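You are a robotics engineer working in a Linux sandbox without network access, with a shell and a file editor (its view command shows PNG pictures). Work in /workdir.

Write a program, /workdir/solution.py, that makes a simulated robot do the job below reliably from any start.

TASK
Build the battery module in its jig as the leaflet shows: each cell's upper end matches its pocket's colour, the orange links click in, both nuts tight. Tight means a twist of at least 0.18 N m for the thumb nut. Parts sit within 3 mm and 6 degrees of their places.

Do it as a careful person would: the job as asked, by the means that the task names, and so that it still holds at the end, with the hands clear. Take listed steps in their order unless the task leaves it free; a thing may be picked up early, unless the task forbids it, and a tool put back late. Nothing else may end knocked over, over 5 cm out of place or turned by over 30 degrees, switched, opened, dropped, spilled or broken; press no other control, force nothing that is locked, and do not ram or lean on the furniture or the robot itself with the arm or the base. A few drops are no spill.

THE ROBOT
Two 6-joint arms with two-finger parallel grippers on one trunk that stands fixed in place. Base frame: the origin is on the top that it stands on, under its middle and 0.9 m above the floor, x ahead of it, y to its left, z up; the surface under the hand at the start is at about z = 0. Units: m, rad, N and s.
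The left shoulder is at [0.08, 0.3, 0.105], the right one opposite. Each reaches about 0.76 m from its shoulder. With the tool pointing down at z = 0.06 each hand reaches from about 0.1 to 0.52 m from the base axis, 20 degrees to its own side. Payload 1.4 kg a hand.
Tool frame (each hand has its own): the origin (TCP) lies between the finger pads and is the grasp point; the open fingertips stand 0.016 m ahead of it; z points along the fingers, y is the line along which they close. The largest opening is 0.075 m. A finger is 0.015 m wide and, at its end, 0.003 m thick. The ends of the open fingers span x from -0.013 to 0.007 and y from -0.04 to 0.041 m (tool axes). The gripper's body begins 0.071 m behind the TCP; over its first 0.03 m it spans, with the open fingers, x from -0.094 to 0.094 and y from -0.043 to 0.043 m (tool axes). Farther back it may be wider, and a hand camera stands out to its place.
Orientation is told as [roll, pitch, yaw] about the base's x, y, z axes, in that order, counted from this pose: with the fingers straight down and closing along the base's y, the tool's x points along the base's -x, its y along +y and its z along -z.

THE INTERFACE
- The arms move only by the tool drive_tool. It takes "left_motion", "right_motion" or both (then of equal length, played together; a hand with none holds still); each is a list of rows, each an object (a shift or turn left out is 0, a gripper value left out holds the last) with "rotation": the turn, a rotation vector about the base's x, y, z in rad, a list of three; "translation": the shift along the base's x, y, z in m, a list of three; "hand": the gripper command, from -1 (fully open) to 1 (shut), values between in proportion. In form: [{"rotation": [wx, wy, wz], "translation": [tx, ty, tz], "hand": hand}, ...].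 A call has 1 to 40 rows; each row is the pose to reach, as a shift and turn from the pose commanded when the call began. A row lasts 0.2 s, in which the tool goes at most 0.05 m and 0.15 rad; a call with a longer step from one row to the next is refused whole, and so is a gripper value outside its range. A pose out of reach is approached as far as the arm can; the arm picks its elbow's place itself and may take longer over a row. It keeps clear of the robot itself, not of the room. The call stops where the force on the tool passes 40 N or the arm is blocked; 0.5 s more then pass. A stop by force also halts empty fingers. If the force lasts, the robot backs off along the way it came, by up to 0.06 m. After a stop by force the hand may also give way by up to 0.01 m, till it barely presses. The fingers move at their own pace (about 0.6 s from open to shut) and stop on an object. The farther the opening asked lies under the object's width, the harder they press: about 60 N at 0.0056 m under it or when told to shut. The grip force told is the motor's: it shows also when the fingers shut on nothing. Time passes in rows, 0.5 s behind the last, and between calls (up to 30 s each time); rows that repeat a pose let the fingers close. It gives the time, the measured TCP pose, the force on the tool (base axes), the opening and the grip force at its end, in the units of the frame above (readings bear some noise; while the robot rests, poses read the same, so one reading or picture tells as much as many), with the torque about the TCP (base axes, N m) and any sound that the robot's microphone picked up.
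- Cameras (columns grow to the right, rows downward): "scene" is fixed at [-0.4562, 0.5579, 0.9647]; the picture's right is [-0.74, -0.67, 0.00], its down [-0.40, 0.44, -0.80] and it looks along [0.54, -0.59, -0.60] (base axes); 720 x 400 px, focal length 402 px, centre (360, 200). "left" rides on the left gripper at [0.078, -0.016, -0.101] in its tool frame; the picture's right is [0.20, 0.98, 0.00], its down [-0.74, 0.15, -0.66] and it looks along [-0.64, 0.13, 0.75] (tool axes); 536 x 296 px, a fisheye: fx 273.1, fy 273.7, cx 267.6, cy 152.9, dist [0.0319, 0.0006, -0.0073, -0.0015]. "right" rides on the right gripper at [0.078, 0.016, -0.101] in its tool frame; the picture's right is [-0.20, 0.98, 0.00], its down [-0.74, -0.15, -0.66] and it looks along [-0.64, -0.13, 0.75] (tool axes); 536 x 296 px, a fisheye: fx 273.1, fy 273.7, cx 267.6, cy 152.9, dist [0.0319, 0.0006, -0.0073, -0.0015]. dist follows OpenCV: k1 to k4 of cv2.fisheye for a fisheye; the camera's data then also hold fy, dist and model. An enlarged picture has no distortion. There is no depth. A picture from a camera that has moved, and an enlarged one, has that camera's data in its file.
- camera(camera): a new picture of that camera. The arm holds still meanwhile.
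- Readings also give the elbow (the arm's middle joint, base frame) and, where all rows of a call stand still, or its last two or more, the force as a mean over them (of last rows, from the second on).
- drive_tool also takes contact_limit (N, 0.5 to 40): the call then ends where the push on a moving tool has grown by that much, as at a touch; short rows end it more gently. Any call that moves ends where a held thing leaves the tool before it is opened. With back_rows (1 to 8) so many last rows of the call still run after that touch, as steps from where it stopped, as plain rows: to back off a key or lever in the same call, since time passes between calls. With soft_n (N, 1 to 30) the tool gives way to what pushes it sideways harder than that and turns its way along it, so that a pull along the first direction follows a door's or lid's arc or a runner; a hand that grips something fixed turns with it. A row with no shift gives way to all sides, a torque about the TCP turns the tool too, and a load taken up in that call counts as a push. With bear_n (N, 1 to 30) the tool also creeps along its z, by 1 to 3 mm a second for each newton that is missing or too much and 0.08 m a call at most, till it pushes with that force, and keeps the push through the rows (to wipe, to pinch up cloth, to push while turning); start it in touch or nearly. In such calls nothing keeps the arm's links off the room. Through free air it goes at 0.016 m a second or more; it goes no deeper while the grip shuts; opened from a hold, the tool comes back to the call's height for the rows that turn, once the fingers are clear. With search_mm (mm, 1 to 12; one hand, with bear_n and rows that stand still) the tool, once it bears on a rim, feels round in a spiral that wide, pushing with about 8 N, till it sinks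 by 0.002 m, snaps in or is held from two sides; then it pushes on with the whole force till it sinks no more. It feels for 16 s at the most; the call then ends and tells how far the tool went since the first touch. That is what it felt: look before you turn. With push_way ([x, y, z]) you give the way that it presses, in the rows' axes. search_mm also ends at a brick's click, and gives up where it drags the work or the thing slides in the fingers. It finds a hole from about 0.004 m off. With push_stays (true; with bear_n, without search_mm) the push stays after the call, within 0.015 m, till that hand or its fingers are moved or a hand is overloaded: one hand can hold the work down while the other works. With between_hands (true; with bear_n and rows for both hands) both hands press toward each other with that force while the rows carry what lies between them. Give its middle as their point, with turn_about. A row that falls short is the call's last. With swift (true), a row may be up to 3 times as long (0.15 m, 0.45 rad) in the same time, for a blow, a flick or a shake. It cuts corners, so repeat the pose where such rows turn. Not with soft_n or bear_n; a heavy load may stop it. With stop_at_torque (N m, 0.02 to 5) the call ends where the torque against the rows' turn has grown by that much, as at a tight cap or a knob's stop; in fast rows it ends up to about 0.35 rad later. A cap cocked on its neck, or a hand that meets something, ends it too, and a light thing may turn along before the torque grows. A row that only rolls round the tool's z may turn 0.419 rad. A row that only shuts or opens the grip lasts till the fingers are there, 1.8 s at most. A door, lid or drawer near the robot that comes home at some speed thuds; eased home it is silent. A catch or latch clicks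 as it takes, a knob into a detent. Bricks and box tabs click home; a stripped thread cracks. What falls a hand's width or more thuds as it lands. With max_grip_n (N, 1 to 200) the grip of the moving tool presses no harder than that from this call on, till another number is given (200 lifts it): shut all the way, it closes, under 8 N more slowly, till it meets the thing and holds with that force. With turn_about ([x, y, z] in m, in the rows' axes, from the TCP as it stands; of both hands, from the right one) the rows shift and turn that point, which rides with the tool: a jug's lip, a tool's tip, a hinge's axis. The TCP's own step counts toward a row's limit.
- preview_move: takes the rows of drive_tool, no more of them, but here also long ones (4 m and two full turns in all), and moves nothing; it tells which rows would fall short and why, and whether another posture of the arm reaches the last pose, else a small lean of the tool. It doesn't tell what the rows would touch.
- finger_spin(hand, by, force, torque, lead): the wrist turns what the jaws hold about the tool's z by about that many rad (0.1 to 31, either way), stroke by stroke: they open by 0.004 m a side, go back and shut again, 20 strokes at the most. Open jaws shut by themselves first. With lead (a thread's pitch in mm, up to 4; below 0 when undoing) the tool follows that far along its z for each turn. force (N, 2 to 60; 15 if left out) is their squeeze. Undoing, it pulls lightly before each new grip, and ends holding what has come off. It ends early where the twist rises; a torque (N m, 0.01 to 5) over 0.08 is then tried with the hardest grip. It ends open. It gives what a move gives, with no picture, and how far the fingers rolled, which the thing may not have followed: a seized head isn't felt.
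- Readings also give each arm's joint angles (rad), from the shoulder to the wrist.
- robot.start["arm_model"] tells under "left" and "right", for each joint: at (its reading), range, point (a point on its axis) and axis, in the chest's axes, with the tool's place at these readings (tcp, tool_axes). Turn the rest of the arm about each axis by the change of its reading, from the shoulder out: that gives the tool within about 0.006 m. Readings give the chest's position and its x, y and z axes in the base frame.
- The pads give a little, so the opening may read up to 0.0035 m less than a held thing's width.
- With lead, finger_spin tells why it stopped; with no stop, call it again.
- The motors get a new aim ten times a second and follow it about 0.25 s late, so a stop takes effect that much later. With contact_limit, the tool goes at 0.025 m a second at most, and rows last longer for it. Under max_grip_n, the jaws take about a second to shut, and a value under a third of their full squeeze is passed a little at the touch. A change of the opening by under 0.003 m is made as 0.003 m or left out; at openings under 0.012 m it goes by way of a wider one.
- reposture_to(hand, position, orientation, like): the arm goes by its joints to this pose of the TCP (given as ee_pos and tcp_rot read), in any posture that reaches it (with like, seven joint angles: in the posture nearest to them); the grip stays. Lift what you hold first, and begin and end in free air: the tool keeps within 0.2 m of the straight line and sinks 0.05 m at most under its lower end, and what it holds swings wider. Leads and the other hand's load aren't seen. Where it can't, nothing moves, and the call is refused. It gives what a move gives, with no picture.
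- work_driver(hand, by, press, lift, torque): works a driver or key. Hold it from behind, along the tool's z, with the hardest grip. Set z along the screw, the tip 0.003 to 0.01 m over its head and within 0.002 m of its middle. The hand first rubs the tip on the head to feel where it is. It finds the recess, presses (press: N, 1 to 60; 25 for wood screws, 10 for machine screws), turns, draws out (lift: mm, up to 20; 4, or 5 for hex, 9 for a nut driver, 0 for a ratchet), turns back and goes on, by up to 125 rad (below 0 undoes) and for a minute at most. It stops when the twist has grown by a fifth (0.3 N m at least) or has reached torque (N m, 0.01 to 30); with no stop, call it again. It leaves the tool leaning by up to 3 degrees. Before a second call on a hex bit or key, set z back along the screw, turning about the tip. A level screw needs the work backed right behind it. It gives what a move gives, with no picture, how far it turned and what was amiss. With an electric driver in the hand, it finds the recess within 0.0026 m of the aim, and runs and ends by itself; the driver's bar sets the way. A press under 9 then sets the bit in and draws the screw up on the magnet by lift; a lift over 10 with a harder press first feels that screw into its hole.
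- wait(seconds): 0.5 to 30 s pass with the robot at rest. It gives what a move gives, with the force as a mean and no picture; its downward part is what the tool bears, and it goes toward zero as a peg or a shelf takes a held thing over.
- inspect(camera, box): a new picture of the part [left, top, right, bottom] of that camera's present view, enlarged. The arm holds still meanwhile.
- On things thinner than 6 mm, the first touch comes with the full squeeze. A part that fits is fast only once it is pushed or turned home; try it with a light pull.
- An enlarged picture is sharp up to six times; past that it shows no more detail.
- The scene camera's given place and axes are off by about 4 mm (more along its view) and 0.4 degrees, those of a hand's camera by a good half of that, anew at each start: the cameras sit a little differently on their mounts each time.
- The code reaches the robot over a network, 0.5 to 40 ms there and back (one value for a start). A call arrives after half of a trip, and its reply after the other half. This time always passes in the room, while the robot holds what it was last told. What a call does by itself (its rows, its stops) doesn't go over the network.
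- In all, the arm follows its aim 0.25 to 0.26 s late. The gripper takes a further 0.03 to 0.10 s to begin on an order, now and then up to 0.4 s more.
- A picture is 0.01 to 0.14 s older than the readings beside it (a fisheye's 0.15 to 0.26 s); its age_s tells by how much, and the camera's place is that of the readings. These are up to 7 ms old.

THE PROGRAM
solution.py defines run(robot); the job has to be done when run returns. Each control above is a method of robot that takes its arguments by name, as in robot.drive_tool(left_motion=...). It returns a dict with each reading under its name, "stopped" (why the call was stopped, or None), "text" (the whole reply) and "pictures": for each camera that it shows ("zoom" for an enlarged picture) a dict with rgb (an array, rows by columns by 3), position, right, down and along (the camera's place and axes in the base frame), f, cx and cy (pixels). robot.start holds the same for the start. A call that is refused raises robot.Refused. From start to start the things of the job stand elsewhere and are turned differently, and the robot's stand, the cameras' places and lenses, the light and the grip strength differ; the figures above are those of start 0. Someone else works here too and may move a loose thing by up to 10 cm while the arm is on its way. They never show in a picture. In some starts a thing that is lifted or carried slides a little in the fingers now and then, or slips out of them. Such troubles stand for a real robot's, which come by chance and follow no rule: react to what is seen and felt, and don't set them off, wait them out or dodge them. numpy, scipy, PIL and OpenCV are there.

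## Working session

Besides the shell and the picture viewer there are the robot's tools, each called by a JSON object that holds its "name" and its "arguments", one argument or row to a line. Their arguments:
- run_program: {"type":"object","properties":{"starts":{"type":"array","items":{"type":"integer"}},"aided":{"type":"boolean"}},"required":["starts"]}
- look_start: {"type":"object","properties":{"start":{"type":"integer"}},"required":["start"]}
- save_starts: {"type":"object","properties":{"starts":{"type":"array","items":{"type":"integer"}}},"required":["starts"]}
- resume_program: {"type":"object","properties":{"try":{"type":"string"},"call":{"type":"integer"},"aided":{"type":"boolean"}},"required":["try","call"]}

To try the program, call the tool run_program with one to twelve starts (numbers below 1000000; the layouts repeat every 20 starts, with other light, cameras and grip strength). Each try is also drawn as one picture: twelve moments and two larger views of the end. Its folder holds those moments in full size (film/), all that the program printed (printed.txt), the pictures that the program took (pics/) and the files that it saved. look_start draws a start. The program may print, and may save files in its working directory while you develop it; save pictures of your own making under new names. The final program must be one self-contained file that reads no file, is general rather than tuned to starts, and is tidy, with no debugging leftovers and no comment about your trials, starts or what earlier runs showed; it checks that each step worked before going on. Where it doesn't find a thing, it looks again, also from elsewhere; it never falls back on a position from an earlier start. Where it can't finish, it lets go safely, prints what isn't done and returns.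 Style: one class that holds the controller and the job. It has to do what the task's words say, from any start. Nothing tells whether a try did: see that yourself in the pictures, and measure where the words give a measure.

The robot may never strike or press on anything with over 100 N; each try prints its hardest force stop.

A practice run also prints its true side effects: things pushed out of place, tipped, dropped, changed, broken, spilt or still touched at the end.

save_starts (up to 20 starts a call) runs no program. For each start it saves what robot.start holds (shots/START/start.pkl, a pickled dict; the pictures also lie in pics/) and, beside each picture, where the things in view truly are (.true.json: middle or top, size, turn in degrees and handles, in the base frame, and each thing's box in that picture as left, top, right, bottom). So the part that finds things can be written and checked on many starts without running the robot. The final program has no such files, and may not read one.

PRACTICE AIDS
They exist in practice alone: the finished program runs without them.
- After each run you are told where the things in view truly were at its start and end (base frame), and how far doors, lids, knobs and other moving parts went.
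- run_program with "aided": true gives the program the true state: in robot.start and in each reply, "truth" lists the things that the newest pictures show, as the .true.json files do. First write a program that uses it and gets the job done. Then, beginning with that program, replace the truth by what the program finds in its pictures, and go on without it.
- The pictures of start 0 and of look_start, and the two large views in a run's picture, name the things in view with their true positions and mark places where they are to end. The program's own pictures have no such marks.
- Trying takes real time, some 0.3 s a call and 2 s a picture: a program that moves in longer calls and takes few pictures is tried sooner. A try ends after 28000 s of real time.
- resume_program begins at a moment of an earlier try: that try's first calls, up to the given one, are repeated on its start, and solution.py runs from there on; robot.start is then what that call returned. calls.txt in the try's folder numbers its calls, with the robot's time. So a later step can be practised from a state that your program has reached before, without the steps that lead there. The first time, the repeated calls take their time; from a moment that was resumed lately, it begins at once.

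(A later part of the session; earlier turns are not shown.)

```bash
cd /workdir; sed -n 1,330p src/job.py
```

```text
    # ---- Finding things ----

    def viewpoint(self, hand, xy, yaw, ahead, height=TRAVEL):
        """The pose from which the camera has this place so far ahead of it."""
        camera = self.arms[hand].mount[:2, 3]
        return pose([*xy, height], yaw) @ pose(-camera - [ahead, 0])

    def inward_yaw(self, hand):
        """The yaw at which a hand's camera looks toward the other hand's side."""
        return -self.arms[hand].side * np.pi / 2

    def park(self, hand):
        stand = pose([250, self.arms[hand].side * 320, TRAVEL], self.inward_yaw(hand) / 2)
        if np.linalg.norm(gap(self.hand_pose(hand), stand) * [1, 1, 1, 100, 100, 100]) > 15:
            self.travel(hand, stand)

    def make_way(self, hand):
        """Parks the other hand."""
        self.park(HANDS[hand == "left"])

    def prepare(self):
        """Calibrates the cameras, finds the module base, and calibrates both arms on it."""
        for hand in HANDS:
            self.move(hand, at_height(self.hand_pose(hand), TRAVEL), WIDEST)
            for x in (250, 200, 300):
                self.move(hand, pose([x, self.arms[hand].side * 300, TRAVEL]))
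                if self.calibrate_mount(hand, self.look(hand)):
                    break
            else:
                raise RuntimeError(f"the {hand} camera does not show its fingers")
        for hand, place in ((hand, [x, self.arms[hand].side * y, TRAVEL])
                            for x in (260, 320, 200) for hand in HANDS for y in (200, 120, 40, 280, 360)):
            self.move(hand, pose(place))
            self.base = find_base(self.look(hand))
            if self.base is not None:
                break
            if abs(place[1]) == 360:
                self.park(hand)
        else:
            raise RuntimeError("the module base was not found")
        self.main, self.helper = HANDS if self.base[1, 3] > 0 else HANDS[::-1]
        self.sight_base(self.main, [(0, 70), (0.45, 110), (-0.45, 60), (-1, 60), (-1.2, 150), (-0.7, 170)])
        self.sight_base(self.helper, [(-1, 220), (-1.2, 215), (-0.85, 200), (-1.1, 190), (-0.75, 225)])

    def sight_base(self, hand, stands):
        """Calibrates an arm from several stands, each a yaw in quarter turns and a distance."""
        for quarters, ahead in stands:
            self.move(hand, self.viewpoint(hand, self.base[:2, 3], -quarters * self.inward_yaw(hand), ahead))
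            view = self.look(hand, apply(self.base, np.vstack([rod_points(xy, 15, POST_TOP, 35) for xy in STUDS])))
            base = find_base(view, self.base)
            if base is not None:
                self.calibrate_arm(hand, view, base)
        self.park(hand)
        if len(self.arms[hand].sightings) < 2:
            raise RuntimeError(f"the {hand} camera does not see the module base well enough")

    def on_module(self, placed):
        x, y, _ = apply(inverse(self.base), placed[:3, 3])
        return abs(x) < 42 and abs(y) < 108

    def in_work_area(self, placed):
        """Whether a place is near the jig, and not among the leaflet's pictures of parts."""
        x, y, _ = apply(inverse(self.base), placed[:3, 3])
        return -210 < x < (LEAFLET[0, 0] - 8 if LEAFLET[0, 1] < y < LEAFLET[-1, 1] else 210)

    def astray(self, part):
        """Whether a loose part is anywhere but upright on the mat."""
        return lean_of(part.pose) > 6 * DEG or abs(part.pose[2, 3] - MAT) > 8 or self.on_module(part.pose)

    def notice(self, view):
        """Enters the loose parts that a picture shows, and gives them."""
        seen = []
        for kind, count in KIT:
            fitted = [part.pose for part in self.fitted if part.kind is kind]
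            anywhere = kind.name in self.upset
            for placed in find_parts(view, kind, anywhere) if len(fitted) < count else []:
                if self.on_module(placed) and not (anywhere and placed[2, 3] > MAT + 2.5):
                    continue
                if (distance(placed, view.camera) < 220 and self.in_work_area(placed)
                        and not any(coincide(view, kind, placed, other) for other in fitted)):
                    known = [part for part in self.lying(kind)
                             if distance(part.pose, placed) < 14 or anywhere and coincide(view, kind, part.pose, placed)]
                    part = known[0] if known else SimpleNamespace(kind=kind)
                    part.pose = placed
                    self.loose += [] if known else [part]
                    seen.append(part)
        return seen

    def lying(self, kind):
        return [part for part in self.loose if part.kind is kind]

    def missing(self):
        return [kind for kind, count in KIT
                if len(self.lying(kind)) + sum(part.kind is kind for part in self.fitted) < count]

    def stands(self):
        """Hands and poses to look for parts from: round where one was last seen, then all over the bench."""
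        hands = (self.main, self.helper)
        for hand, quarters in itertools.product(hands, (1, 0, 0.5, 1.5)) if self.last_seen is not None else []:
            stand = self.viewpoint(hand, self.last_seen, quarters * self.inward_yaw(hand), 70)
            if self.arms[hand].side * stand[1, 3] > -60 and self.reaches(hand, stand, 6 * DEG):
                yield hand, stand
        for places in ([(270, 330, 0), (360, 330, 1), (340, 130, 1)], [(260, 40, 0), (280, 200, 0), (330, 260, 0.5)],
                       [(210, 150, 0), (210, 380, 0), (300, 440, 0.5), (370, 230, 1), (340, 40, 0.7), (280, 250, 1)]):
            for hand, (x, y, quarters) in itertools.product(hands, places):
                yield hand, pose([x, self.arms[hand].side * y, TRAVEL], quarters * self.inward_yaw(hand))

    def survey(self, kinds):
        """Looks over the bench, stand by stand, until no part of these kinds is missing."""
        for hand, stand in self.stands():
            if not any(kind in kinds for kind in self.missing()):
                break
            self.make_way(hand)
            self.travel(hand, stand, WIDEST)
            self.notice(self.look(hand))

    # ---- Planning ----

    def obstacles(self, skip=None):
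        """Points on the upper edges of all that is known to stand on the bench."""
        if self.base is None:
            return np.zeros((0, 3))
        points = [rim_of(part.kind, part.pose) for part in self.loose + self.fitted if part is not skip]
        module = [oblong_edge(48, 114, POCKET_RIM, RED)[:, :3]]
        module += [round_edge(xy, z, radius, RED)[:, :3] for xy in STUDS for z, radius in ((POST_TOP, 9), (STUD_TOP, 3))]
        return np.vstack(points + [apply(self.base, np.vstack(module))])

    def clearance(self, points, frame, span, opening):
        """The least gap between these points and a hand that comes down open and shuts on a span."""
        x, y, z = apply(inverse(frame), np.vstack([points, apply(self.base, LEAFLET)])).T
        front, outer = (np.interp(z, FINGER[:, 0], FINGER[:, column]) for column in (1, 3))
        body = z > 64
        off_x = np.maximum(np.where(body, -110, FINGER_BACK) - x, x - np.where(body, 94, front))
        off_y = np.maximum(np.where(body, -99, span / 2) - np.abs(y), np.abs(y) - np.maximum(43 * body, opening / 2 + outer))
        return np.max([off_x, off_y, -FINGER_TIP - z, z - 130], axis=0).min()

    def plan_grip(self, hand, kind, placed, opening, skip=None, lean=0.5 * DEG):
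        """The hand's pose for holding a part that stands here, clear of its neighbours, or None."""
        points, options = self.obstacles(skip), []
        for turn in np.arange(24) * 15 * DEG if kind.round else (-np.pi / 2, np.pi / 2):
            frame = upright(placed @ pose([0, 0, kind.grip], turn))
            room = self.clearance(points, frame, kind.span, opening)
            options.append((min(room, 5) - abs(yaw_of(frame) - self.inward_yaw(hand)) * (1 if kind.round else 4), frame))
        for _, frame in sorted(options, key=lambda option: -option[0]):
            if self.reaches(hand, frame, lean) and self.reaches(hand, raised(frame, 30), lean + 4 * DEG):
                return frame
        return None

    def overhead(self, hand, frame):
        """The highest upright pose above this one, up to the travel height, in which the hand hardly leans."""
        for height in np.arange(max(TRAVEL, frame[2, 3] + 50), frame[2, 3] + 45, -12):
            if self.reaches(hand, at_height(upright(frame), height), 4 * DEG):
                return at_height(upright(frame), height)
        return raised(upright(frame), 45)

    def can_hold(self, hand, frame):
        """Whether the hand reaches this pose and the way to it, without going far to the other hand's side."""
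        return self.arms[hand].side * frame[1, 3] > -100 and self.reaches(hand, frame, 2 * DEG) and all(
            self.reaches(hand, other, 8 * DEG) for other in (frame @ pose([0, 0, 30]), raised(frame, 45)))

    def plan_tipping(self, kind, placed, points):
        """The hand, hold and end pose that roll a part, lying between the hands, a quarter turn toward upright.

        The hand leans one way to take it and the other way to set it down; the part falls the last few degrees.
        """
        roll, (x, y, _) = attitude(placed), apply(placed, pinch_point(kind))
        if not (-35 < x - self.base[0, 3] < 70 and abs(y) < 90 and abs(underside(kind, placed) - MAT) < 6 and roll):
            return None
        lean, short = np.array((35, 0) if kind in CELLS else (33, 16) if kind is LINK else (40, 7)) * DEG
        hold = hold_at(kind, roll, pinch_point(kind), lean, -np.pi / 2)
        end = pose([x, y, MAT], yaw_of(placed)) @ resting(kind, roll - np.pi / 2 + short)
        if all(self.clearance(points, frame @ hold, kind.span, kind.span + 9) > 2 for frame in (placed, end)):
            for hand in (self.helper, self.main):
                if self.can_hold(hand, placed @ hold) and self.can_hold(hand, end @ hold):
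                    return hand, hold, end
        return None

    def plan_recovery(self, part):
        """The hand, hold and end pose that bring a stray part a step nearer to standing on the mat, or None.

        A part that is rolled over is first laid between the hands, and there tipped up.
        """
        kind, roll, points, side = part.kind, attitude(part.pose), self.obstacles(part), self.arms[self.main].side
        twins = [part.pose] + [part.pose @ pose(yaw=np.pi)] * (roll == np.pi)
        for placed in twins:
            tipping = self.plan_tipping(kind, placed, points)
            if tipping:
                part.pose = placed
                return tipping
        spots = (pose([self.base[0, 3] + x, side * y, MAT], (90 + side * way) * DEG) @ resting(kind, roll)
                 for x, way, y in itertools.product((-15, -5, -25), (20, 10, 30, 0, -10, -20), (-55, -45, -65, -35)))
        spots = [spot for spot in spots if self.plan_tipping(kind, spot, points)]
        options = [(min(self.clearance(points, part.pose @ hold, kind.span, kind.span + 9), 4), hold)
                   for hold in holds_for(kind, roll) if lean_of(part.pose @ hold) < 42 * DEG]
        options.sort(key=lambda option: 4 * lean_of(part.pose @ option[1]) - option[0] + self.dice.uniform(0, 2))
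        for (room, hold), hand in itertools.product(options, (self.main, self.helper)):
            if room > -1.5 and self.can_hold(hand, part.pose @ hold):
                if not roll:
                    return hand, hold, None
                for spot in spots:
                    for end in [spot] + [spot @ pose(yaw=np.pi)] * (roll == np.pi):
                        if self.can_hold(hand, end @ hold):
                            return hand, hold, end
        return None

    # ---- Taking and holding ----

    def track(self, hand, part, *freedoms):
        """Looks whether a part is still about where it was, and sharpens its pose."""
        view = self.look(hand)
        for freedom in freedoms:
            found = fit(view, look_of(part.kind, part.pose), part.pose, freedom)
            if found.share > part.kind.sure - 0.1 * (freedoms[0] is FALLEN):
                part.pose = found.pose
                return True
        return False

    def approach(self, hand, part, hold):
        """Goes over a loose part and finds it again. Gives the hold to take it with, or None."""
        opening, planned, fallen = min(WIDEST, part.kind.span + 14), part.pose, hold is not None
        frame = planned @ hold if fallen else self.plan_grip(hand, part.kind, planned, opening, part, 8 * DEG)
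        if frame is None:
            return self.forget(part)
        self.make_way(hand)
        self.travel(hand, self.overhead(hand, frame), WIDEST)
        seen = any(other is part for other in self.notice(self.look(hand)))
        if not seen and not self.track(hand, part, FALLEN if fallen else LYING):
            return self.forget(part)
        if fallen:
            part.pose = part.pose @ pose(yaw=np.pi * (part.pose[:3, 0] @ planned[:3, 0] < 0))
            return hold if np.linalg.norm(gap(planned, part.pose)[3:]) < 20 * DEG else None
        frame = self.plan_grip(hand, part.kind, part.pose, opening, part, 8 * DEG)
        return None if frame is None or self.astray(part) else inverse(levelled(part.pose)) @ frame

    def take(self, hand, part, hold=None):
        """Takes a loose part; a stray one with the given hold. False if it is no longer there or is missed."""
        kind, fallen = part.kind, hold is not None
        opening = min(WIDEST, kind.span + (9 if fallen else 14))
        hold = self.approach(hand, part, hold)
        if hold is None:
            return False
        overhead = self.overhead(hand, part.pose @ hold)
        if abs(gap(self.hand_pose(hand), overhead)[5]) > 0.3:
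            self.move(hand, overhead)
        clear = np.clip(rim_of(kind, inverse(hold))[:, 2].max(), None, 6) + FINGER_TIP + 8
        freedoms = [LYING] * (not fallen) + [FALLEN] * (kind.name in self.upset)
        for height in [clear + 22] * fallen + [clear, 0]:
            frame = levelled(part.pose) @ hold @ pose([0, 0, height])
            self.move(hand, frame, opening, 15)
            self.settle(hand, frame, 1.2, 2)
            if not self.track(hand, part, *freedoms):
                self.move(hand, overhead)
                self.forget(part)
                return False
        self.settle(hand, levelled(part.pose) @ hold, 0.8, 3)
        self.pinch(hand)
        frame = self.hand_pose(hand)
        if abs(self.width(hand) - kind.span) > 5:
            self.grip(hand, opening)
            self.move(hand, overhead)
            return False
        self.forget(part)
        relative = inverse(frame) @ part.pose
        relative[1, 3] = 0
        if kind.round and not attitude(part.pose):
            relative = relative @ pose(yaw=-yaw_of(relative))
        elif kind is not BOARD and not attitude(part.pose) and yaw_of(relative) * self.inward_yaw(hand) > 0:
            relative = relative @ pose(yaw=np.pi)
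        self.arms[hand].held = SimpleNamespace(kind=kind, relative=relative, turn=0)
        self.move(hand, raised(levelled(frame), 30), stride=10)
        return True

    def forget(self, part):
        self.loose = [other for other in self.loose if other is not part]
        self.last_seen = part.pose[:2, 3]

    def gauge(self, hand, view):
        """Measures how the held part sits in the fingers, also after a slide. False if it does not show there."""
        held = self.arms[hand].held
        freedom = (2, 2, 1.5, 3 * DEG, 3 * DEG, 0.01 if held.kind.round else 2 * DEG)
        best = fit(view, held.kind.whole_look, view.hand @ held.relative, freedom)
        if best.share < 0.75:
            slides = [pose([x, 0, z], pitch=pitch * DEG) for x, z, pitch in
                      itertools.product((-5, 0, 5), (0, -4, -8, -12), (-14, -7, 0, 7, 14))]
            other = max((fit(view, held.kind.whole_look, view.hand @ slide @ held.relative, freedom) for slide in slides),
                        key=lambda found: found.count)
            best = other if other.count > 1.2 * best.count else best
        if best.share > 0.55:
            held.relative = inverse(view.hand) @ best.pose
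        return best.share > 0.55

    def release(self, hand):
        """Lets go of the held part and lifts the fingers off it. Only between cells do they open narrowly."""
        kind, self.arms[hand].held = self.arms[hand].held.kind, None
        self.grip(hand, kind.span + (7 if kind in CELLS else 14))
        self.move(hand, raised(self.hand_pose(hand), 30), stride=10)

    def free_spot(self, kind, favourite=None):
        """A free place on the mat where both hands can take a part of this kind."""
        points, opening, side = self.obstacles(), min(WIDEST, kind.span + 14), self.arms[self.main].side
        points, spots = points[np.linalg.norm(points[:, :2] - [290, 0], axis=1) < 260], []
        for x, y, yaw in itertools.product(range(240, 331, 10), range(-80, 21, 10), (0, -0.35, -0.7, -1.05)):
            spot = pose([x, side * y, MAT], side * yaw)
            room = (np.abs(apply(inverse(spot), points)[:, :2]) - kind.size[:2] / 2).max(1).min()
            for hand in HANDS:
                frame = spot @ pose([0, 0, kind.grip], self.inward_yaw(hand))
                room = min(room, self.clearance(points, frame, kind.span, opening))
            stretch = max(np.linalg.norm(spot[:2, 3] - arm.pivots[0, :2]) for arm in self.arms.values())
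            bonus = 4 * (favourite is not None and np.allclose(spot, favourite))
            spots.append((min(room, 15) - max(stretch - 375, 0) / 5 + yaw + bonus, spot))
        for _, spot in sorted(spots, key=lambda option: -option[0]):
            if all(self.plan_grip(hand, kind, spot, opening) is not None for hand in HANDS):
                return spot
        raise RuntimeError("there is no free place between the hands")

    def carrying(self, hand, placed):
        """The hand's pose that brings the held part to this place."""
        held = self.arms[hand].held
        return levelled(placed) @ pose(yaw=held.turn) @ inverse(held.relative)

    def held_pose(self, hand):
        return self.hand_pose(hand) @ self.arms[hand].held.relative

    def lay(self, hand, spot):
        """Lowers the held part to this place on the mat. True if it got there and was let go."""
        kind = self.arms[hand].held.kind
        self.move(hand, self.carrying(hand, raised(spot, 15)))
        self.move(hand, self.carrying(hand, raised(spot, -4)), stride=5)
        self.gauge(hand, self.look(hand))
```

```bash
cd /workdir; sed -n 330,650p src/job.py; cat src/tail.py
```

```text
        self.gauge(hand, self.look(hand))
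        placed = self.held_pose(hand)
        if underside(kind, placed) > MAT + 5:
            return False
        x, y, _ = apply(placed, [0, 0, kind.size[2] / 2])
        self.loose.append(SimpleNamespace(kind=kind, pose=pose([x, y, MAT], yaw_of(placed)) @ resting(kind, attitude(placed))))
        self.release(hand)
        return True

    def set_down(self, hand, end=None):
        """Sets the held part down on the mat: at the given pose, or else upright where both hands reach it."""
        held = self.arms[hand].held
        held.turn = self.inward_yaw(hand) * (held.kind.round and end is None)
        spot = self.free_spot(held.kind) if end is None else end
        for _ in range(5):
            self.travel(hand, self.carrying(hand, raised(spot, 45)))
            view = self.look(hand)
            self.gauge(hand, view)
            self.notice(without(view, rim_of(held.kind, self.held_pose(hand))))
            planned, spot = spot, self.free_spot(held.kind, spot) if end is None else end
            if np.allclose(planned, spot) and self.lay(hand, spot):
                return
        raise RuntimeError(f"the {held.kind.name} cannot be set down")

    def shift(self, part, hand, hold=None, end=None):
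        """Takes a loose part and sets it down between the hands."""
        if self.take(hand, part, hold):
            self.set_down(hand, end)

    def recover(self, kind):
        """Searches for what is missing of a kind, and works on one of its stray parts. False if none can be."""
        if kind in self.missing() or any(map(self.astray, self.lying(kind))):
            self.upset.add(kind.name)
            self.survey([kind])
        for part in filter(self.astray, self.lying(kind)):
            plan = self.plan_recovery(part)
            if plan:
                self.shift(part, *plan)
                return True
        return False

    def fetch(self, kind):
        """Gets a part of this kind into the main hand."""
        for _ in range(16):
            if self.recover(kind):
                continue
            parts = [part for part in self.lying(kind) if not self.astray(part)]
            if not parts:
                break
            part = min(parts, key=lambda part: distance(part.pose, self.base))
            if (self.arms[self.main].side * part.pose[1, 3] < -100
                    or self.plan_grip(self.main, kind, part.pose, kind.span, part) is None):
                self.shift(part, self.helper)
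                continue
            if kind in PLATES:
                self.study_module()
            if self.take(self.main, part):
                return
        raise RuntimeError(f"no {kind.name} could be taken")

    # ---- Building ----

    def refine_base(self, view):
        """Sharpens the module's pose from what shows of the base, or of the topmost plate on it."""
        look, level, above = base_look, 0, self.fitted
        for i, part in enumerate(self.fitted):
            if part.kind in PLATES:
                look, level, above = part.kind.look, part.seat[2, 3], self.fitted[i + 1:]
        bodies = [apply(self.base, rod_points(xy, max(POST_TOP, self.stack_height() if level else 0), STUD_TOP, 3)) for xy in STUDS]
        for part in above:
            points = rim_of(part.kind, part.seat)
            bodies.append(apply(self.base, np.maximum(points, [-np.inf, -np.inf, POCKET_RIM])))
        held = self.arms[self.main].held
        bodies += [rim_of(held.kind, view.hand @ held.relative)] if held else []
        found = fit(without(view, *bodies), look, raised(self.base, level), (3, 3, 1.5, 0.3 * DEG, 0.3 * DEG, 1 * DEG), (8, 5, 3, 2))
        if found.count > 25 and found.share > 0.5:
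            self.base = raised(found.pose, -level)
        return found.count > 25 and found.share > 0.5

    def stack_height(self):
        return max(part.seat[2, 3] + part.kind.face for part in self.fitted if part.kind in PLATES)

    def let_go(self, seat, rest):
        """Lets go of the held part. True if it then shows at rest; else it counts as loose again."""
        part = SimpleNamespace(kind=self.arms[self.main].held.kind, seat=seat, pose=self.base @ rest)
        self.release(self.main)
        if self.track(self.main, part, LYING) and np.linalg.norm(gap(part.pose, self.base @ rest)[:3]) < 4:
            self.fitted.append(part)
            return True
        self.unseat(part)
        return False

    def unseat(self, part):
        self.fitted = [other for other in self.fitted if other is not part]
        self.loose.append(part)
        self.upset.add(part.kind.name)

    def align(self, seat, height, tolerance):
        """Brings the held part over its seat, by sight. False if it had to be set down, to be taken anew."""
        hand = self.main
        held = self.arms[hand].held
        for _ in range(4):
            self.move(hand, self.carrying(hand, raised(self.base @ seat, height)), stride=15)
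            self.settle(hand, self.carrying(hand, raised(self.base @ seat, height)), tolerance, 3)
            view = self.look(hand)
            among_cells = seat[2, 3] + height < POCKET_FLOOR + CELL
            if not among_cells and not self.gauge(hand, view):
                continue
            if held.kind not in PLATES:
                self.refine_base(view)
            goal = self.carrying(hand, raised(self.base @ seat, height))
            if not self.reaches(hand, self.carrying(hand, self.base @ seat), 2.5 * DEG):
                break
            if np.linalg.norm(gap(view.hand, goal)[:3]) < 4 and self.settle(hand, goal, tolerance):
                return True
        self.set_down(hand)
        return False

    def lower(self, place, margin=2.5):
        """Lowers the held part to a place on the module, with a light wiggle if it catches. True if it gets there."""
        hand = self.main
        self.move(hand, self.carrying(hand, raised(self.base @ place, -3)), stride=3)
        if self.held_height() > place[2, 3] + margin:
            caught = self.held_height()
            goal = self.carrying(hand, self.base @ at_height(place, caught - 5))
            self.follow(hand, [shifted(goal, [2.2 * np.cos(turn), 2.2 * np.sin(turn), 0, 0, 0, DEG * np.sin(1.5 * turn)])
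                               for turn in np.linspace(0, 4 * np.pi, 24)] + [goal])
            if self.held_height() < caught - 2:
                self.move(hand, self.carrying(hand, raised(self.base @ place, -3)), stride=3)
        return self.held_height() < place[2, 3] + margin

    def insert_cell(self, seat):
        """Puts the held cell into a pocket. False if it has to be taken anew."""
        hand = self.main
        held = self.arms[hand].held
        held.turn = yaw_of(self.plan_grip(hand, held.kind, self.base @ seat, held.kind.span + 7)) - yaw_of(self.base)
        self.travel(hand, self.carrying(hand, raised(self.base @ seat, CELL + 12)))
        for offset in SEARCH[:8]:
            aimed = seat @ pose(offset[:2])
            if not self.align(aimed, CELL + 12, 1.5) or not self.align(aimed, 19, 0.9):
                return False
            if self.lower(aimed):
                return self.let_go(seat, seat)
        raise RuntimeError("a cell does not go into its pocket")

    def insert_link(self, seat):
        """Sets the held link on its two cells and presses it in. False if it has to be taken anew."""
        hand = self.main
        self.travel(hand, self.carrying(hand, raised(self.base @ seat, 30)))
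        for offset in SEARCH[:8]:
            aimed = seat @ pose(offset[:2], offset[2])
            if not self.align(aimed, 6, 0.7):
                return False
            if self.lower(aimed, 2.2):
                return self.let_go(seat, seat) and self.press_link(self.fitted[-1])
        raise RuntimeError("a link does not go onto its cells")

    def press_link(self, link):
        """Presses a link's middle with the shut fingertips, harder and harder, till it is heard to snap in."""
        hand, snaps = self.main, self.snaps
        touch = upright(raised(link.pose, LINK.size[2] + FINGER_TIP))
        self.move(hand, raised(touch, 25), 0)
        self.move(hand, raised(touch, 5), stride=10)
        self.settle(hand, raised(touch, 5), 1.2, 3)
        self.move(hand, touch, stride=3)
        for force in (12, 20, 25, 30):
            if self.snaps == snaps:
                self.drive(hand, [np.zeros(6)] * 6, bear_n=force)
        for _ in range(3):
            if self.snaps == snaps and not self.readings["stopped"]:
                self.drive(hand, [np.r_[0, 0, -depth, 0, 0, 0] for depth in (1, 2, 3, 4, 4)])
        self.withdraw(hand, raised(touch, 35))
        if self.snaps == snaps:
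            self.unseat(link)
        return self.snaps > snaps

    def study_module(self):
        """With the hand still empty, sights the module from where a plate will hide it."""
        hand = self.main
        stand = upright(self.base) @ pose([0, 0, STUD_TOP + 24], self.inward_yaw(hand))
        self.make_way(hand)
        self.travel(hand, stand, WIDEST)
        self.move(hand, stand)
        self.settle(hand, stand, 1.5, 2)
        if not self.refine_base(self.look(hand)):
            raise RuntimeError("the module does not show as it should")

    def held_height(self):
        """How high the held part's underside is on the module, at its higher stud hole."""
        holes = np.c_[STUDS, [0, 0]] * (self.arms[self.main].held.kind in PLATES)
        return apply(inverse(upright(self.base)) @ self.held_pose(self.main), holes)[:, 2].max()

    def thread(self, seat):
        """Lowers the held plate or nut over the studs as far as it slides. False if it has to be taken anew."""
        hand = self.main
        held, tips = self.arms[hand].held, at_height(seat, STUD_TOP)
        rest = at_height(seat, THREAD_TOP) if held.kind is NUT else seat
        held.turn = self.inward_yaw(hand) / 2 * held.kind.round
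        self.travel(hand, self.carrying(hand, raised(self.base @ tips, 12)))
        if not self.align(tips, 12, 2):
            return False
        for offset in SEARCH:
            aimed = tips @ pose(offset[:2], offset[2])
            if not self.align(aimed, 3, 0.6):
                return False
            self.move(hand, self.carrying(hand, raised(self.base @ aimed, -7)), stride=2)
            if self.sunk_below(STUD_TOP - 3):
                if held.kind in PLATES:
                    self.move(hand, self.carrying(hand, raised(self.base @ rest, 12)), stride=6)
                if self.lower(rest) and self.sunk_below(rest[2, 3] + 3):
                    return self.let_go(seat, rest)
        raise RuntimeError(f"the {held.kind.name} does not go over the studs")

    def sunk_below(self, height):
        """Whether a picture shows the held part below this height on the module."""
        return self.gauge(self.main, self.look(self.main)) and self.held_height() < height

    def tighten(self, nut, seated=False):
        """Runs a nut down with a light grip, then turns it on in small steps till the wrist feels it tight.

        False if the nut is no longer on its stud.
        """
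        hand, opening, firm = self.main, NUT.span + 14, 0
        yaws = [yaw for yaw in np.arange(170, -171, -10) * DEG
                if self.reaches(hand, pose(nut.pose[:3, 3] + [0, 0, NUT.grip], yaw))][1:-1]
        self.travel(hand, pose(nut.pose[:3, 3] + [0, 0, NUT.grip + 15], yaws[0]), opening)
        for _ in range(30):
            self.move(hand, pose(nut.pose[:3, 3] + [0, 0, NUT.grip + 1], yaws[0]), opening, 10)
            if not self.track(hand, nut, LYING):
                self.unseat(nut)
                return False
            place = nut.pose[:3, 3] + [0, 0, NUT.grip]
            low = nut.pose[2, 3] < (self.base @ nut.seat)[2, 3] + 3
            self.settle(hand, pose(place + [0, 0, 1], yaws[0]), 1, 2)
            self.grip(hand, 0, max_grip_n=TIGHTENING_GRIP if seated else RUNNING_GRIP)
            for yaw in np.linspace(yaws[0], yaws[-1], 45 if seated else 7 if low else 4)[1:]:
                slipped = (not self.move(hand, pose(place, yaw)) or distance(self.hand_pose(hand), nut.pose) > 3
                           or self.width(hand) < NUT.span - 2.5)
                self.twists.append(self.readings[hand + "_wrist_torque"][2])
                twist = self.twists[-1] - np.median(self.twists[:18])
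                firm += seated and not slipped and twist > TIGHT
                if low and not seated and (slipped or twist > 0.09):
                    seated = True
                    break
                if slipped or firm == 2:
                    break
            self.grip(hand, opening)
            if firm == 2:
                self.move(hand, raised(self.hand_pose(hand), 20), stride=10)
                return True
        raise RuntimeError("a thumb nut does not get tight")

    def build_in(self, kind, seat, insert):
        """Fetches a part and inserts it, again and again till it is in."""
        for _ in range(8):
            with contextlib.suppress(InterruptedError):
                self.fetch(kind)
                if insert(seat):
                    return
        raise RuntimeError(f"the {kind.name} does not stay in the fingers or in its place")

    def fit_cells(self):
        for index in (0, 2, 4, 6, 8, 1, 3, 5, 7, 9):
            self.build_in((RED_CELL, BLUE_CELL)[index % 2], pose([*POCKETS[index], POCKET_FLOOR]), self.insert_cell)

    def fit_holder(self):
        self.build_in(HOLDER, pose([0, 0, POST_TOP]), self.thread)

    def fit_links(self):
        for y in POCKETS[:5, 1]:
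            self.build_in(LINK, pose([0, y, LINK_SEAT]), self.insert_link)

    def fit_board(self):
        self.build_in(BOARD, pose([0, 0, HOLDER_TOP]), self.thread)

    def fit_lid(self):
        self.build_in(LID, pose([0, 0, HOLDER_TOP]), self.thread)

    def fit_nuts(self):
        for stud in STUDS:
            self.build_in(NUT, pose([*stud, LID_TOP]), lambda seat: self.thread(seat) and self.tighten(self.fitted[-1]))
        if not self.tighten(self.fitted[-2], seated=True):
            raise RuntimeError("the first thumb nut does not show on its stud")

    def find_kit(self):
        self.survey(KINDS)
        if self.missing():
            print("Not found so far:", ", ".join(kind.name for kind in self.missing()))

    def clear_hand(self, hand):
        """Sets down what a hand still holds, on the mat or else right where it is, and parks the hand."""
        with contextlib.suppress(RuntimeError, InterruptedError, self.robot.Refused):
            if self.arms[hand].held:
                self.set_down(hand)
        with contextlib.suppress(RuntimeError, InterruptedError, self.robot.Refused):
            if self.arms[hand].held:
                depths = np.linspace(0, self.held_pose(hand)[2, 3] + 5, 40)
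                self.drive(hand, [np.r_[0, 0, -depth, 0, 0, 0] for depth in depths], contact_limit=10)
                self.release(hand)
        with contextlib.suppress(RuntimeError, self.robot.Refused):
            self.park(hand)

    def build(self):
        steps = [("finding the base", self.prepare), ("finding the parts", self.find_kit), ("cells", self.fit_cells),
                 ("holder", self.fit_holder), ("links", self.fit_links), ("board", self.fit_board),
                 ("lid", self.fit_lid), ("nuts", self.fit_nuts)]
        try:
            while steps:
                steps[0][1]()
                steps.pop(0)
            print("The module is built and both nuts are tight.")
        except (RuntimeError, self.robot.Refused) as error:
            print(f"Stopped, since {error}. Not done: {', '.join(name for name, _ in steps)}.")
        for hand in sorted(HANDS, key=lambda hand: self.arms[hand].held is not None):
            self.clear_hand(hand)


def run(robot):
    ModuleBuilder(robot).build()
```

```bash
cd /workdir; cat src/devtail.py src/drop.py src/x2.py src/x4.py src/x5.py; cat src/mk.sh mk.sh 2>/dev/null
```

```text
import pickle, time, traceback, os
np.set_printoptions(precision=2, suppress=True, linewidth=170)
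def PP(T): return np.r_[T[:3,3],Rotation.from_matrix(T[:3,:3]).as_euler('xyz')/DEG].round().astype(int).tolist()
class Dev(ModuleBuilder):
    def __init__(s, robot):
        s.log=[]; s.moves=[]; s.tag=''; s.f=open('dev.txt','w'); s.ncall=0; s.own=0
        class Wrap:
            start=robot.start; Refused=robot.Refused
            def __getattr__(w,name):
                fn=getattr(robot,name)
                def call(**k):
                    s.own+=1
                    if s.own>CAP: raise KeyError('call cap')
                    r=fn(**k); s.ncall+=1
                    if r.get('truth') is not None and name=='inspect': s.truth=r['truth']
                    return r
                return call
        s.truth=None
        super().__init__(Wrap())
    def say(s,*a): print(f'[{s.ncall} t{s.readings["clock"]:.0f} p{len(s.log)}]',*a,file=s.f,flush=True)
    def new_view(s,hand,picture):
        v=super().new_view(hand,picture)
        n=len(s.log); s.log.append(n); os.makedirs('v',exist_ok=True)
        pickle.dump(dict(h=hand,jpg=cv2.imencode('.png',picture['rgb'])[1],focal=v.focal,centre=v.centre,camera=v.camera,hand=v.hand,hidden=np.packbits(v.hidden),tag=s.tag,truth=s.truth,base=s.base,call=s.ncall,
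            read={k:x for k,x in s.readings.items() if k not in('pictures','arm_model','truth')}),open(f'v/{n}.pkl','wb'))
        return v
    def drive(s,hand,changes,opening=None,**o):
        try: ok=super().drive(hand,changes,opening,**o); r=s.readings
        except InterruptedError: s.say('DROPPED',s.upset,s.hand_pose(hand)[:3,3].round());raise
        s.moves.append((hand,s.tag,s.arms[hand].aim.copy(),s.read_pose(hand),s.read_joints(hand),r[hand+'_wrist_force'],r['stopped'],o))
        T=s.hand_pose(hand); e=gap(s.read_pose(hand),s.arms[hand].aim)
        extra=[l for l in r['text'].split('\n') if any(w in l for w in('reach','heard','click','thud','crack','short','left the','ank'))]
        s.say('   ',hand[0],len(changes),T[:3,3].round(1),(Rotation.from_matrix(T[:3,:3]).as_euler('xyz')/DEG).round(1),'slack',e[:3].round(1),(e[3:]/DEG).round(1),'F',r[hand+'_wrist_force'],('tz',r[hand+'_wrist_torque'][2]) if s.tag=='tighten' else '','w',round(s.width(hand),1),r[hand+'_grasp_force'],o or '',r['stopped'] or '',extra or '')
        return ok
    def checkpoint(s,name):
        def enc(p): return None if p is None else dict(vars(p),kind=p.kind.name)
        st=dict(arms={h:dict(vars(a),held=enc(a.held)) for h,a in s.arms.items()},base=s.base,loose=[enc(p) for p in s.loose],fitted=[enc(p) for p in s.fitted],ncall=s.ncall,
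                rest={k:v for k,v in vars(s).items() if k in('main','helper','twists','upset','last_seen')})
        pickle.dump(st,open(f'ck_{name}.pkl','wb'));s.say('CHECKPOINT',name)
    def restore(s,path):
        st=pickle.load(open(path,'rb'));K={k.name:k for k,_ in KIT}
        def dec(p): return None if p is None else SimpleNamespace(**dict(p,kind=K[p['kind']]))
        s.arms={h:SimpleNamespace(**{'rests':1,**a,'held':dec(a['held'])}) for h,a in st['arms'].items()};s.base=st['base'];s.loose=[dec(p) for p in st['loose']];s.fitted=[dec(p) for p in st['fitted']];s.ncall=st['ncall'];vars(s).update(st['rest'])
        for a in s.arms.values():
            if a.limits[2,0]<.5: a.limits=a.limits+[.02,-.02];a.limits[2,0]=STRAIGHTEST_ELBOW
    def new_arm(s,hand):
        return None if RESUME else super().new_arm(hand)
    def calibrate_arm(s,h,v,T):
        super().calibrate_arm(h,v,T);a=s.arms[h]
        s.say('cal',h,a.offsets/DEG,a.shift,s.base[:2,3])
    def notice(s,v):
        seen=super().notice(v);s.say('noticed',' '.join(f'{p.kind.name.split()[0][:3]}({p.pose[0,3]:.0f},{p.pose[1,3]:.0f},{p.pose[2,3]-MAT:.0f})'+(f'ASTRAY{PP(p.pose)[3:]}' if s.astray(p) else '') for p in seen));return seen
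    def plan_recovery(s,part):
        t=time.process_time();r=super().plan_recovery(part);s.say('PLAN',part.kind.name,PP(part.pose),r and (r[0],PP(part.pose@r[1]),None if r[2] is None else (PP(r[2]),PP(r[2]@r[1]))),round(time.process_time()-t,1));return r
def _wrap(name):
    def w(s,*a,**k):
        old=s.tag;s.tag=name;s.say('>>',name,*[getattr(getattr(x,'kind',x),'name',x if isinstance(x,str) else '') for x in a if not callable(x) and not isinstance(x,np.ndarray)])
        r=getattr(ModuleBuilder,name)(s,*a,**k);s.say('<<',name,r if isinstance(r,(bool,np.bool_)) else '');s.tag=old;return r
    setattr(Dev,name,w)
for _n in 'prepare survey take insert_cell shift thread insert_link tighten set_down press_link study_module let_go'.split():
    if hasattr(ModuleBuilder,_n):_wrap(_n)
_fit=fit;DEV=[None]
def fit(view,look,guess,freedom,*a):
    r=_fit(view,look,guess,freedom,*a);import sys
    who=sys._getframe(1).f_code.co_name
    if who=='<genexpr>':who=sys._getframe(2).f_code.co_name
    if DEV[0] and who not in('find_parts','calibrate_mount') and not(who=='gauge' and sys._getframe(1).f_code.co_name=='<genexpr>'):
        d=gap(guess,r.pose);DEV[0].say('  fit',who,r.count,round(r.share,2),'d',d[:3].round(1),(d[3:]/DEG).round(1));DEV[0].fits.append((len(DEV[0].log)-1,who,apply(r.pose,look(apply(inverse(r.pose),view.camera[:3,3]))[:,:3]).astype(np.float32)))
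    return r
RESUME=None;CAP=1500
def devrun(robot,steps):
    b=Dev(robot);b.fits=[];DEV[0]=b;t=time.process_time()
    if RESUME:b.restore('/workdir/runs/'+RESUME)
    try:steps(b)
    except Exception:print(traceback.format_exc().strip().split('\n')[-1][:150]);b.say(traceback.format_exc())
    pickle.dump((b.fits,b.moves),open('fits.pkl','wb'));print('cpu',round(time.process_time()-t),'pics',len(b.log))
U=np.array([1,1,1,DEG,DEG,DEG])
def tr(b,tag,*ws):
    for t in (b.truth or []):
        if any(w in t['name'] for w in ws) and 0.03<t['centre'][1]<.22 and t['centre'][0]<.31: b.say('TRUTH',tag,t['name'],t['centre'],t['yaw'],t['tilt'],t['foot_top_z'])
def spin(b,h,**k):
    r=b.readings=b.robot.finger_spin(hand=h,**k);b.reset_aim(h);T=b.hand_pose(h)
    b.say('SPIN',k,T[:3,3].round(1),(Rotation.from_matrix(T[:3,:3]).as_euler('xyz')/DEG).round(1),'w',b.width(h),r['stopped'],[l for l in r['text'].split('\n') if not l.startswith(('left_','right_','chest','clock','left j','right j'))],[k for k in r if not k.startswith(('left','right'))])
def nuts(b):
    for t in (b.truth or []):
        if 'nut' in t['name']: b.say('TRUTH',t)
def nuts(b):
    for t in (b.truth or []):
        if 'nut' in t['name'] and t['centre'][2]>.05: b.say('TRUTH',t['centre'],t['yaw'],t['tilt'],t['foot_top_z'])
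def tq(b,h): 
    r=b.readings;b.say('   torque',r[h+'_wrist_torque'],r.get(h+'_mean force'),'lag',(gap(b.read_pose(h),b.arms[h].aim)[3:]/DEG).round(1),'j6',r[h+'_joint angles'][6])
def audit(b,tag):
    T=b.truth or [];B=[t for t in T if 'lower' in t['name']]
    c=np.array(B[0]['centre'][:2]) if B else np.array([.256,.127]);out=[]
    for t in T:
        d=1000*(np.array(t['centre'][:2])-c)
        if abs(d[0])<45 and abs(d[1])<110 and 'kit' not in t['name']: out.append(f"{t['name'].split()[-1][:4]}({d[0]:.0f},{d[1]:.0f},{1000*t['foot_top_z'][0]-12:.0f};{t['yaw']:.0f},{t['tilt']})")
    b.say('AUDIT',tag,c,' '.join(sorted(out)))
STAGES=['fit_cells','fit_holder','fit_links','fit_board','fit_lid','fit_nuts']
def full(b,first=None):
    names=['prepare','find_kit']+STAGES
    def staged(n,fn):
        def go():
            if first and names.index(n)<names.index(first): return
            try: fn()
            except Exception: b.say(traceback.format_exc());raise
            audit(b,n)
            if n!='prepare': b.checkpoint('survey' if n=='find_kit' else n)
        return go
    for n in names: setattr(b,n,staged(n,getattr(b,n)))
    b.build()
def _lower(s,place,*a):
    r=ModuleBuilder.lower(s,place,*a);s.say('LOWER',r,s.arms[s.main].held and (s.arms[s.main].held.kind.name,round(s.held_height()-place[2,3],1)));return r
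Dev.lower=_lower
def droprun(robot,first,last,kinds,seed,chance=1.0,calls=(0,1,1,2,2,2),times=0):
    rng=np.random.default_rng(seed);plan=dict(left=None,takes=0)
    real=robot.drive_tool;B=[None]
    class R:
        start=robot.start;Refused=robot.Refused
        def __getattr__(w,n): return getattr(robot,n)
        def drive_tool(w,**k):
            b=B[0];h='left' if 'left_motion' in k else 'right';held=b.arms[h].held
            if held and plan['left'] is not None and plan['take']<=plan['takes']:
                if plan['left']<=0:
                    rows=k[h+'_motion'];j=int(rng.integers(max(0,len(rows)-3) if plan['first'] else 0,max(1,len(rows)-1)));rows+=[dict(rows[-1]) for _ in range(4)];rows[:]=rows[:40]
                    rows[j]['hand']=1-2*(held.kind.span+4)/WIDEST;rows[min(j+4,len(rows)-1)]['hand']=1.
                    b.say('SABOTAGE',held.kind.name,j,len(rows));plan['left']=None
                else: plan['left']-=1
            return real(**k)
    def steps(b):
        B[0]=b
        for h in HANDS: b.reset_aim(h)
        build_in,take=b.build_in,b.take
        def take2(*a):
            plan['takes']+=1;return take(*a)
        def build2(kind,seat,insert):
            if kind.name in kinds and rng.random()<chance:
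                c=int(rng.choice(calls));plan.update(left=c,first=c==0,takes=0,take=1+int(kind in(LINK,NUT,LID) and rng.random()<.5))
            n=b.ncall;more=[times]
            def insert2(seat):
                if kind.name in kinds and more[0] and plan['left'] is None:
                    more[0]-=1;plan.update(left=int(rng.choice((0,1,1,1))),first=False,take=0)
                return insert(seat)
            try: build_in(kind,seat,insert2);print('ok',kind.name,b.ncall-n,end='; ')
            except RuntimeError as e:
                b.say('FAILED',traceback.format_exc());print('FAILED',kind.name,b.ncall,e,end='; ')
                if kind in PLATES: raise
                for h in HANDS: b.clear_hand(h)
            plan['left']=None;b.checkpoint(str(b.ncall))
        b.build_in,b.take=build2,take2
        for n in STAGES[STAGES.index(first):STAGES.index(last)+1]: getattr(b,n)();audit(b,n)
        for h in HANDS: b.clear_hand(h)
    devrun(R(),steps)
def run(robot):
    devrun(robot,full)
RESUME='030_start31/ck_684.pkl'
def run(robot):
    def steps(b):
        for h in HANDS: b.reset_aim(h)
        b.build_in(LINK,pose([0,56,LINK_SEAT]),b.insert_link)
        print('done')
    devrun(robot,steps)
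RESUME='025_start31/ck_fit_lid.pkl';CAP=420
def run(robot): droprun(robot,'fit_nuts','fit_nuts',('thumb nut',),3,calls=(1,2,2),times=2)
#!/bin/bash
cd /workdir/src; cat core.py ctl.py "$@" > ../solution.py; python3 -m py_compile ../solution.py
```

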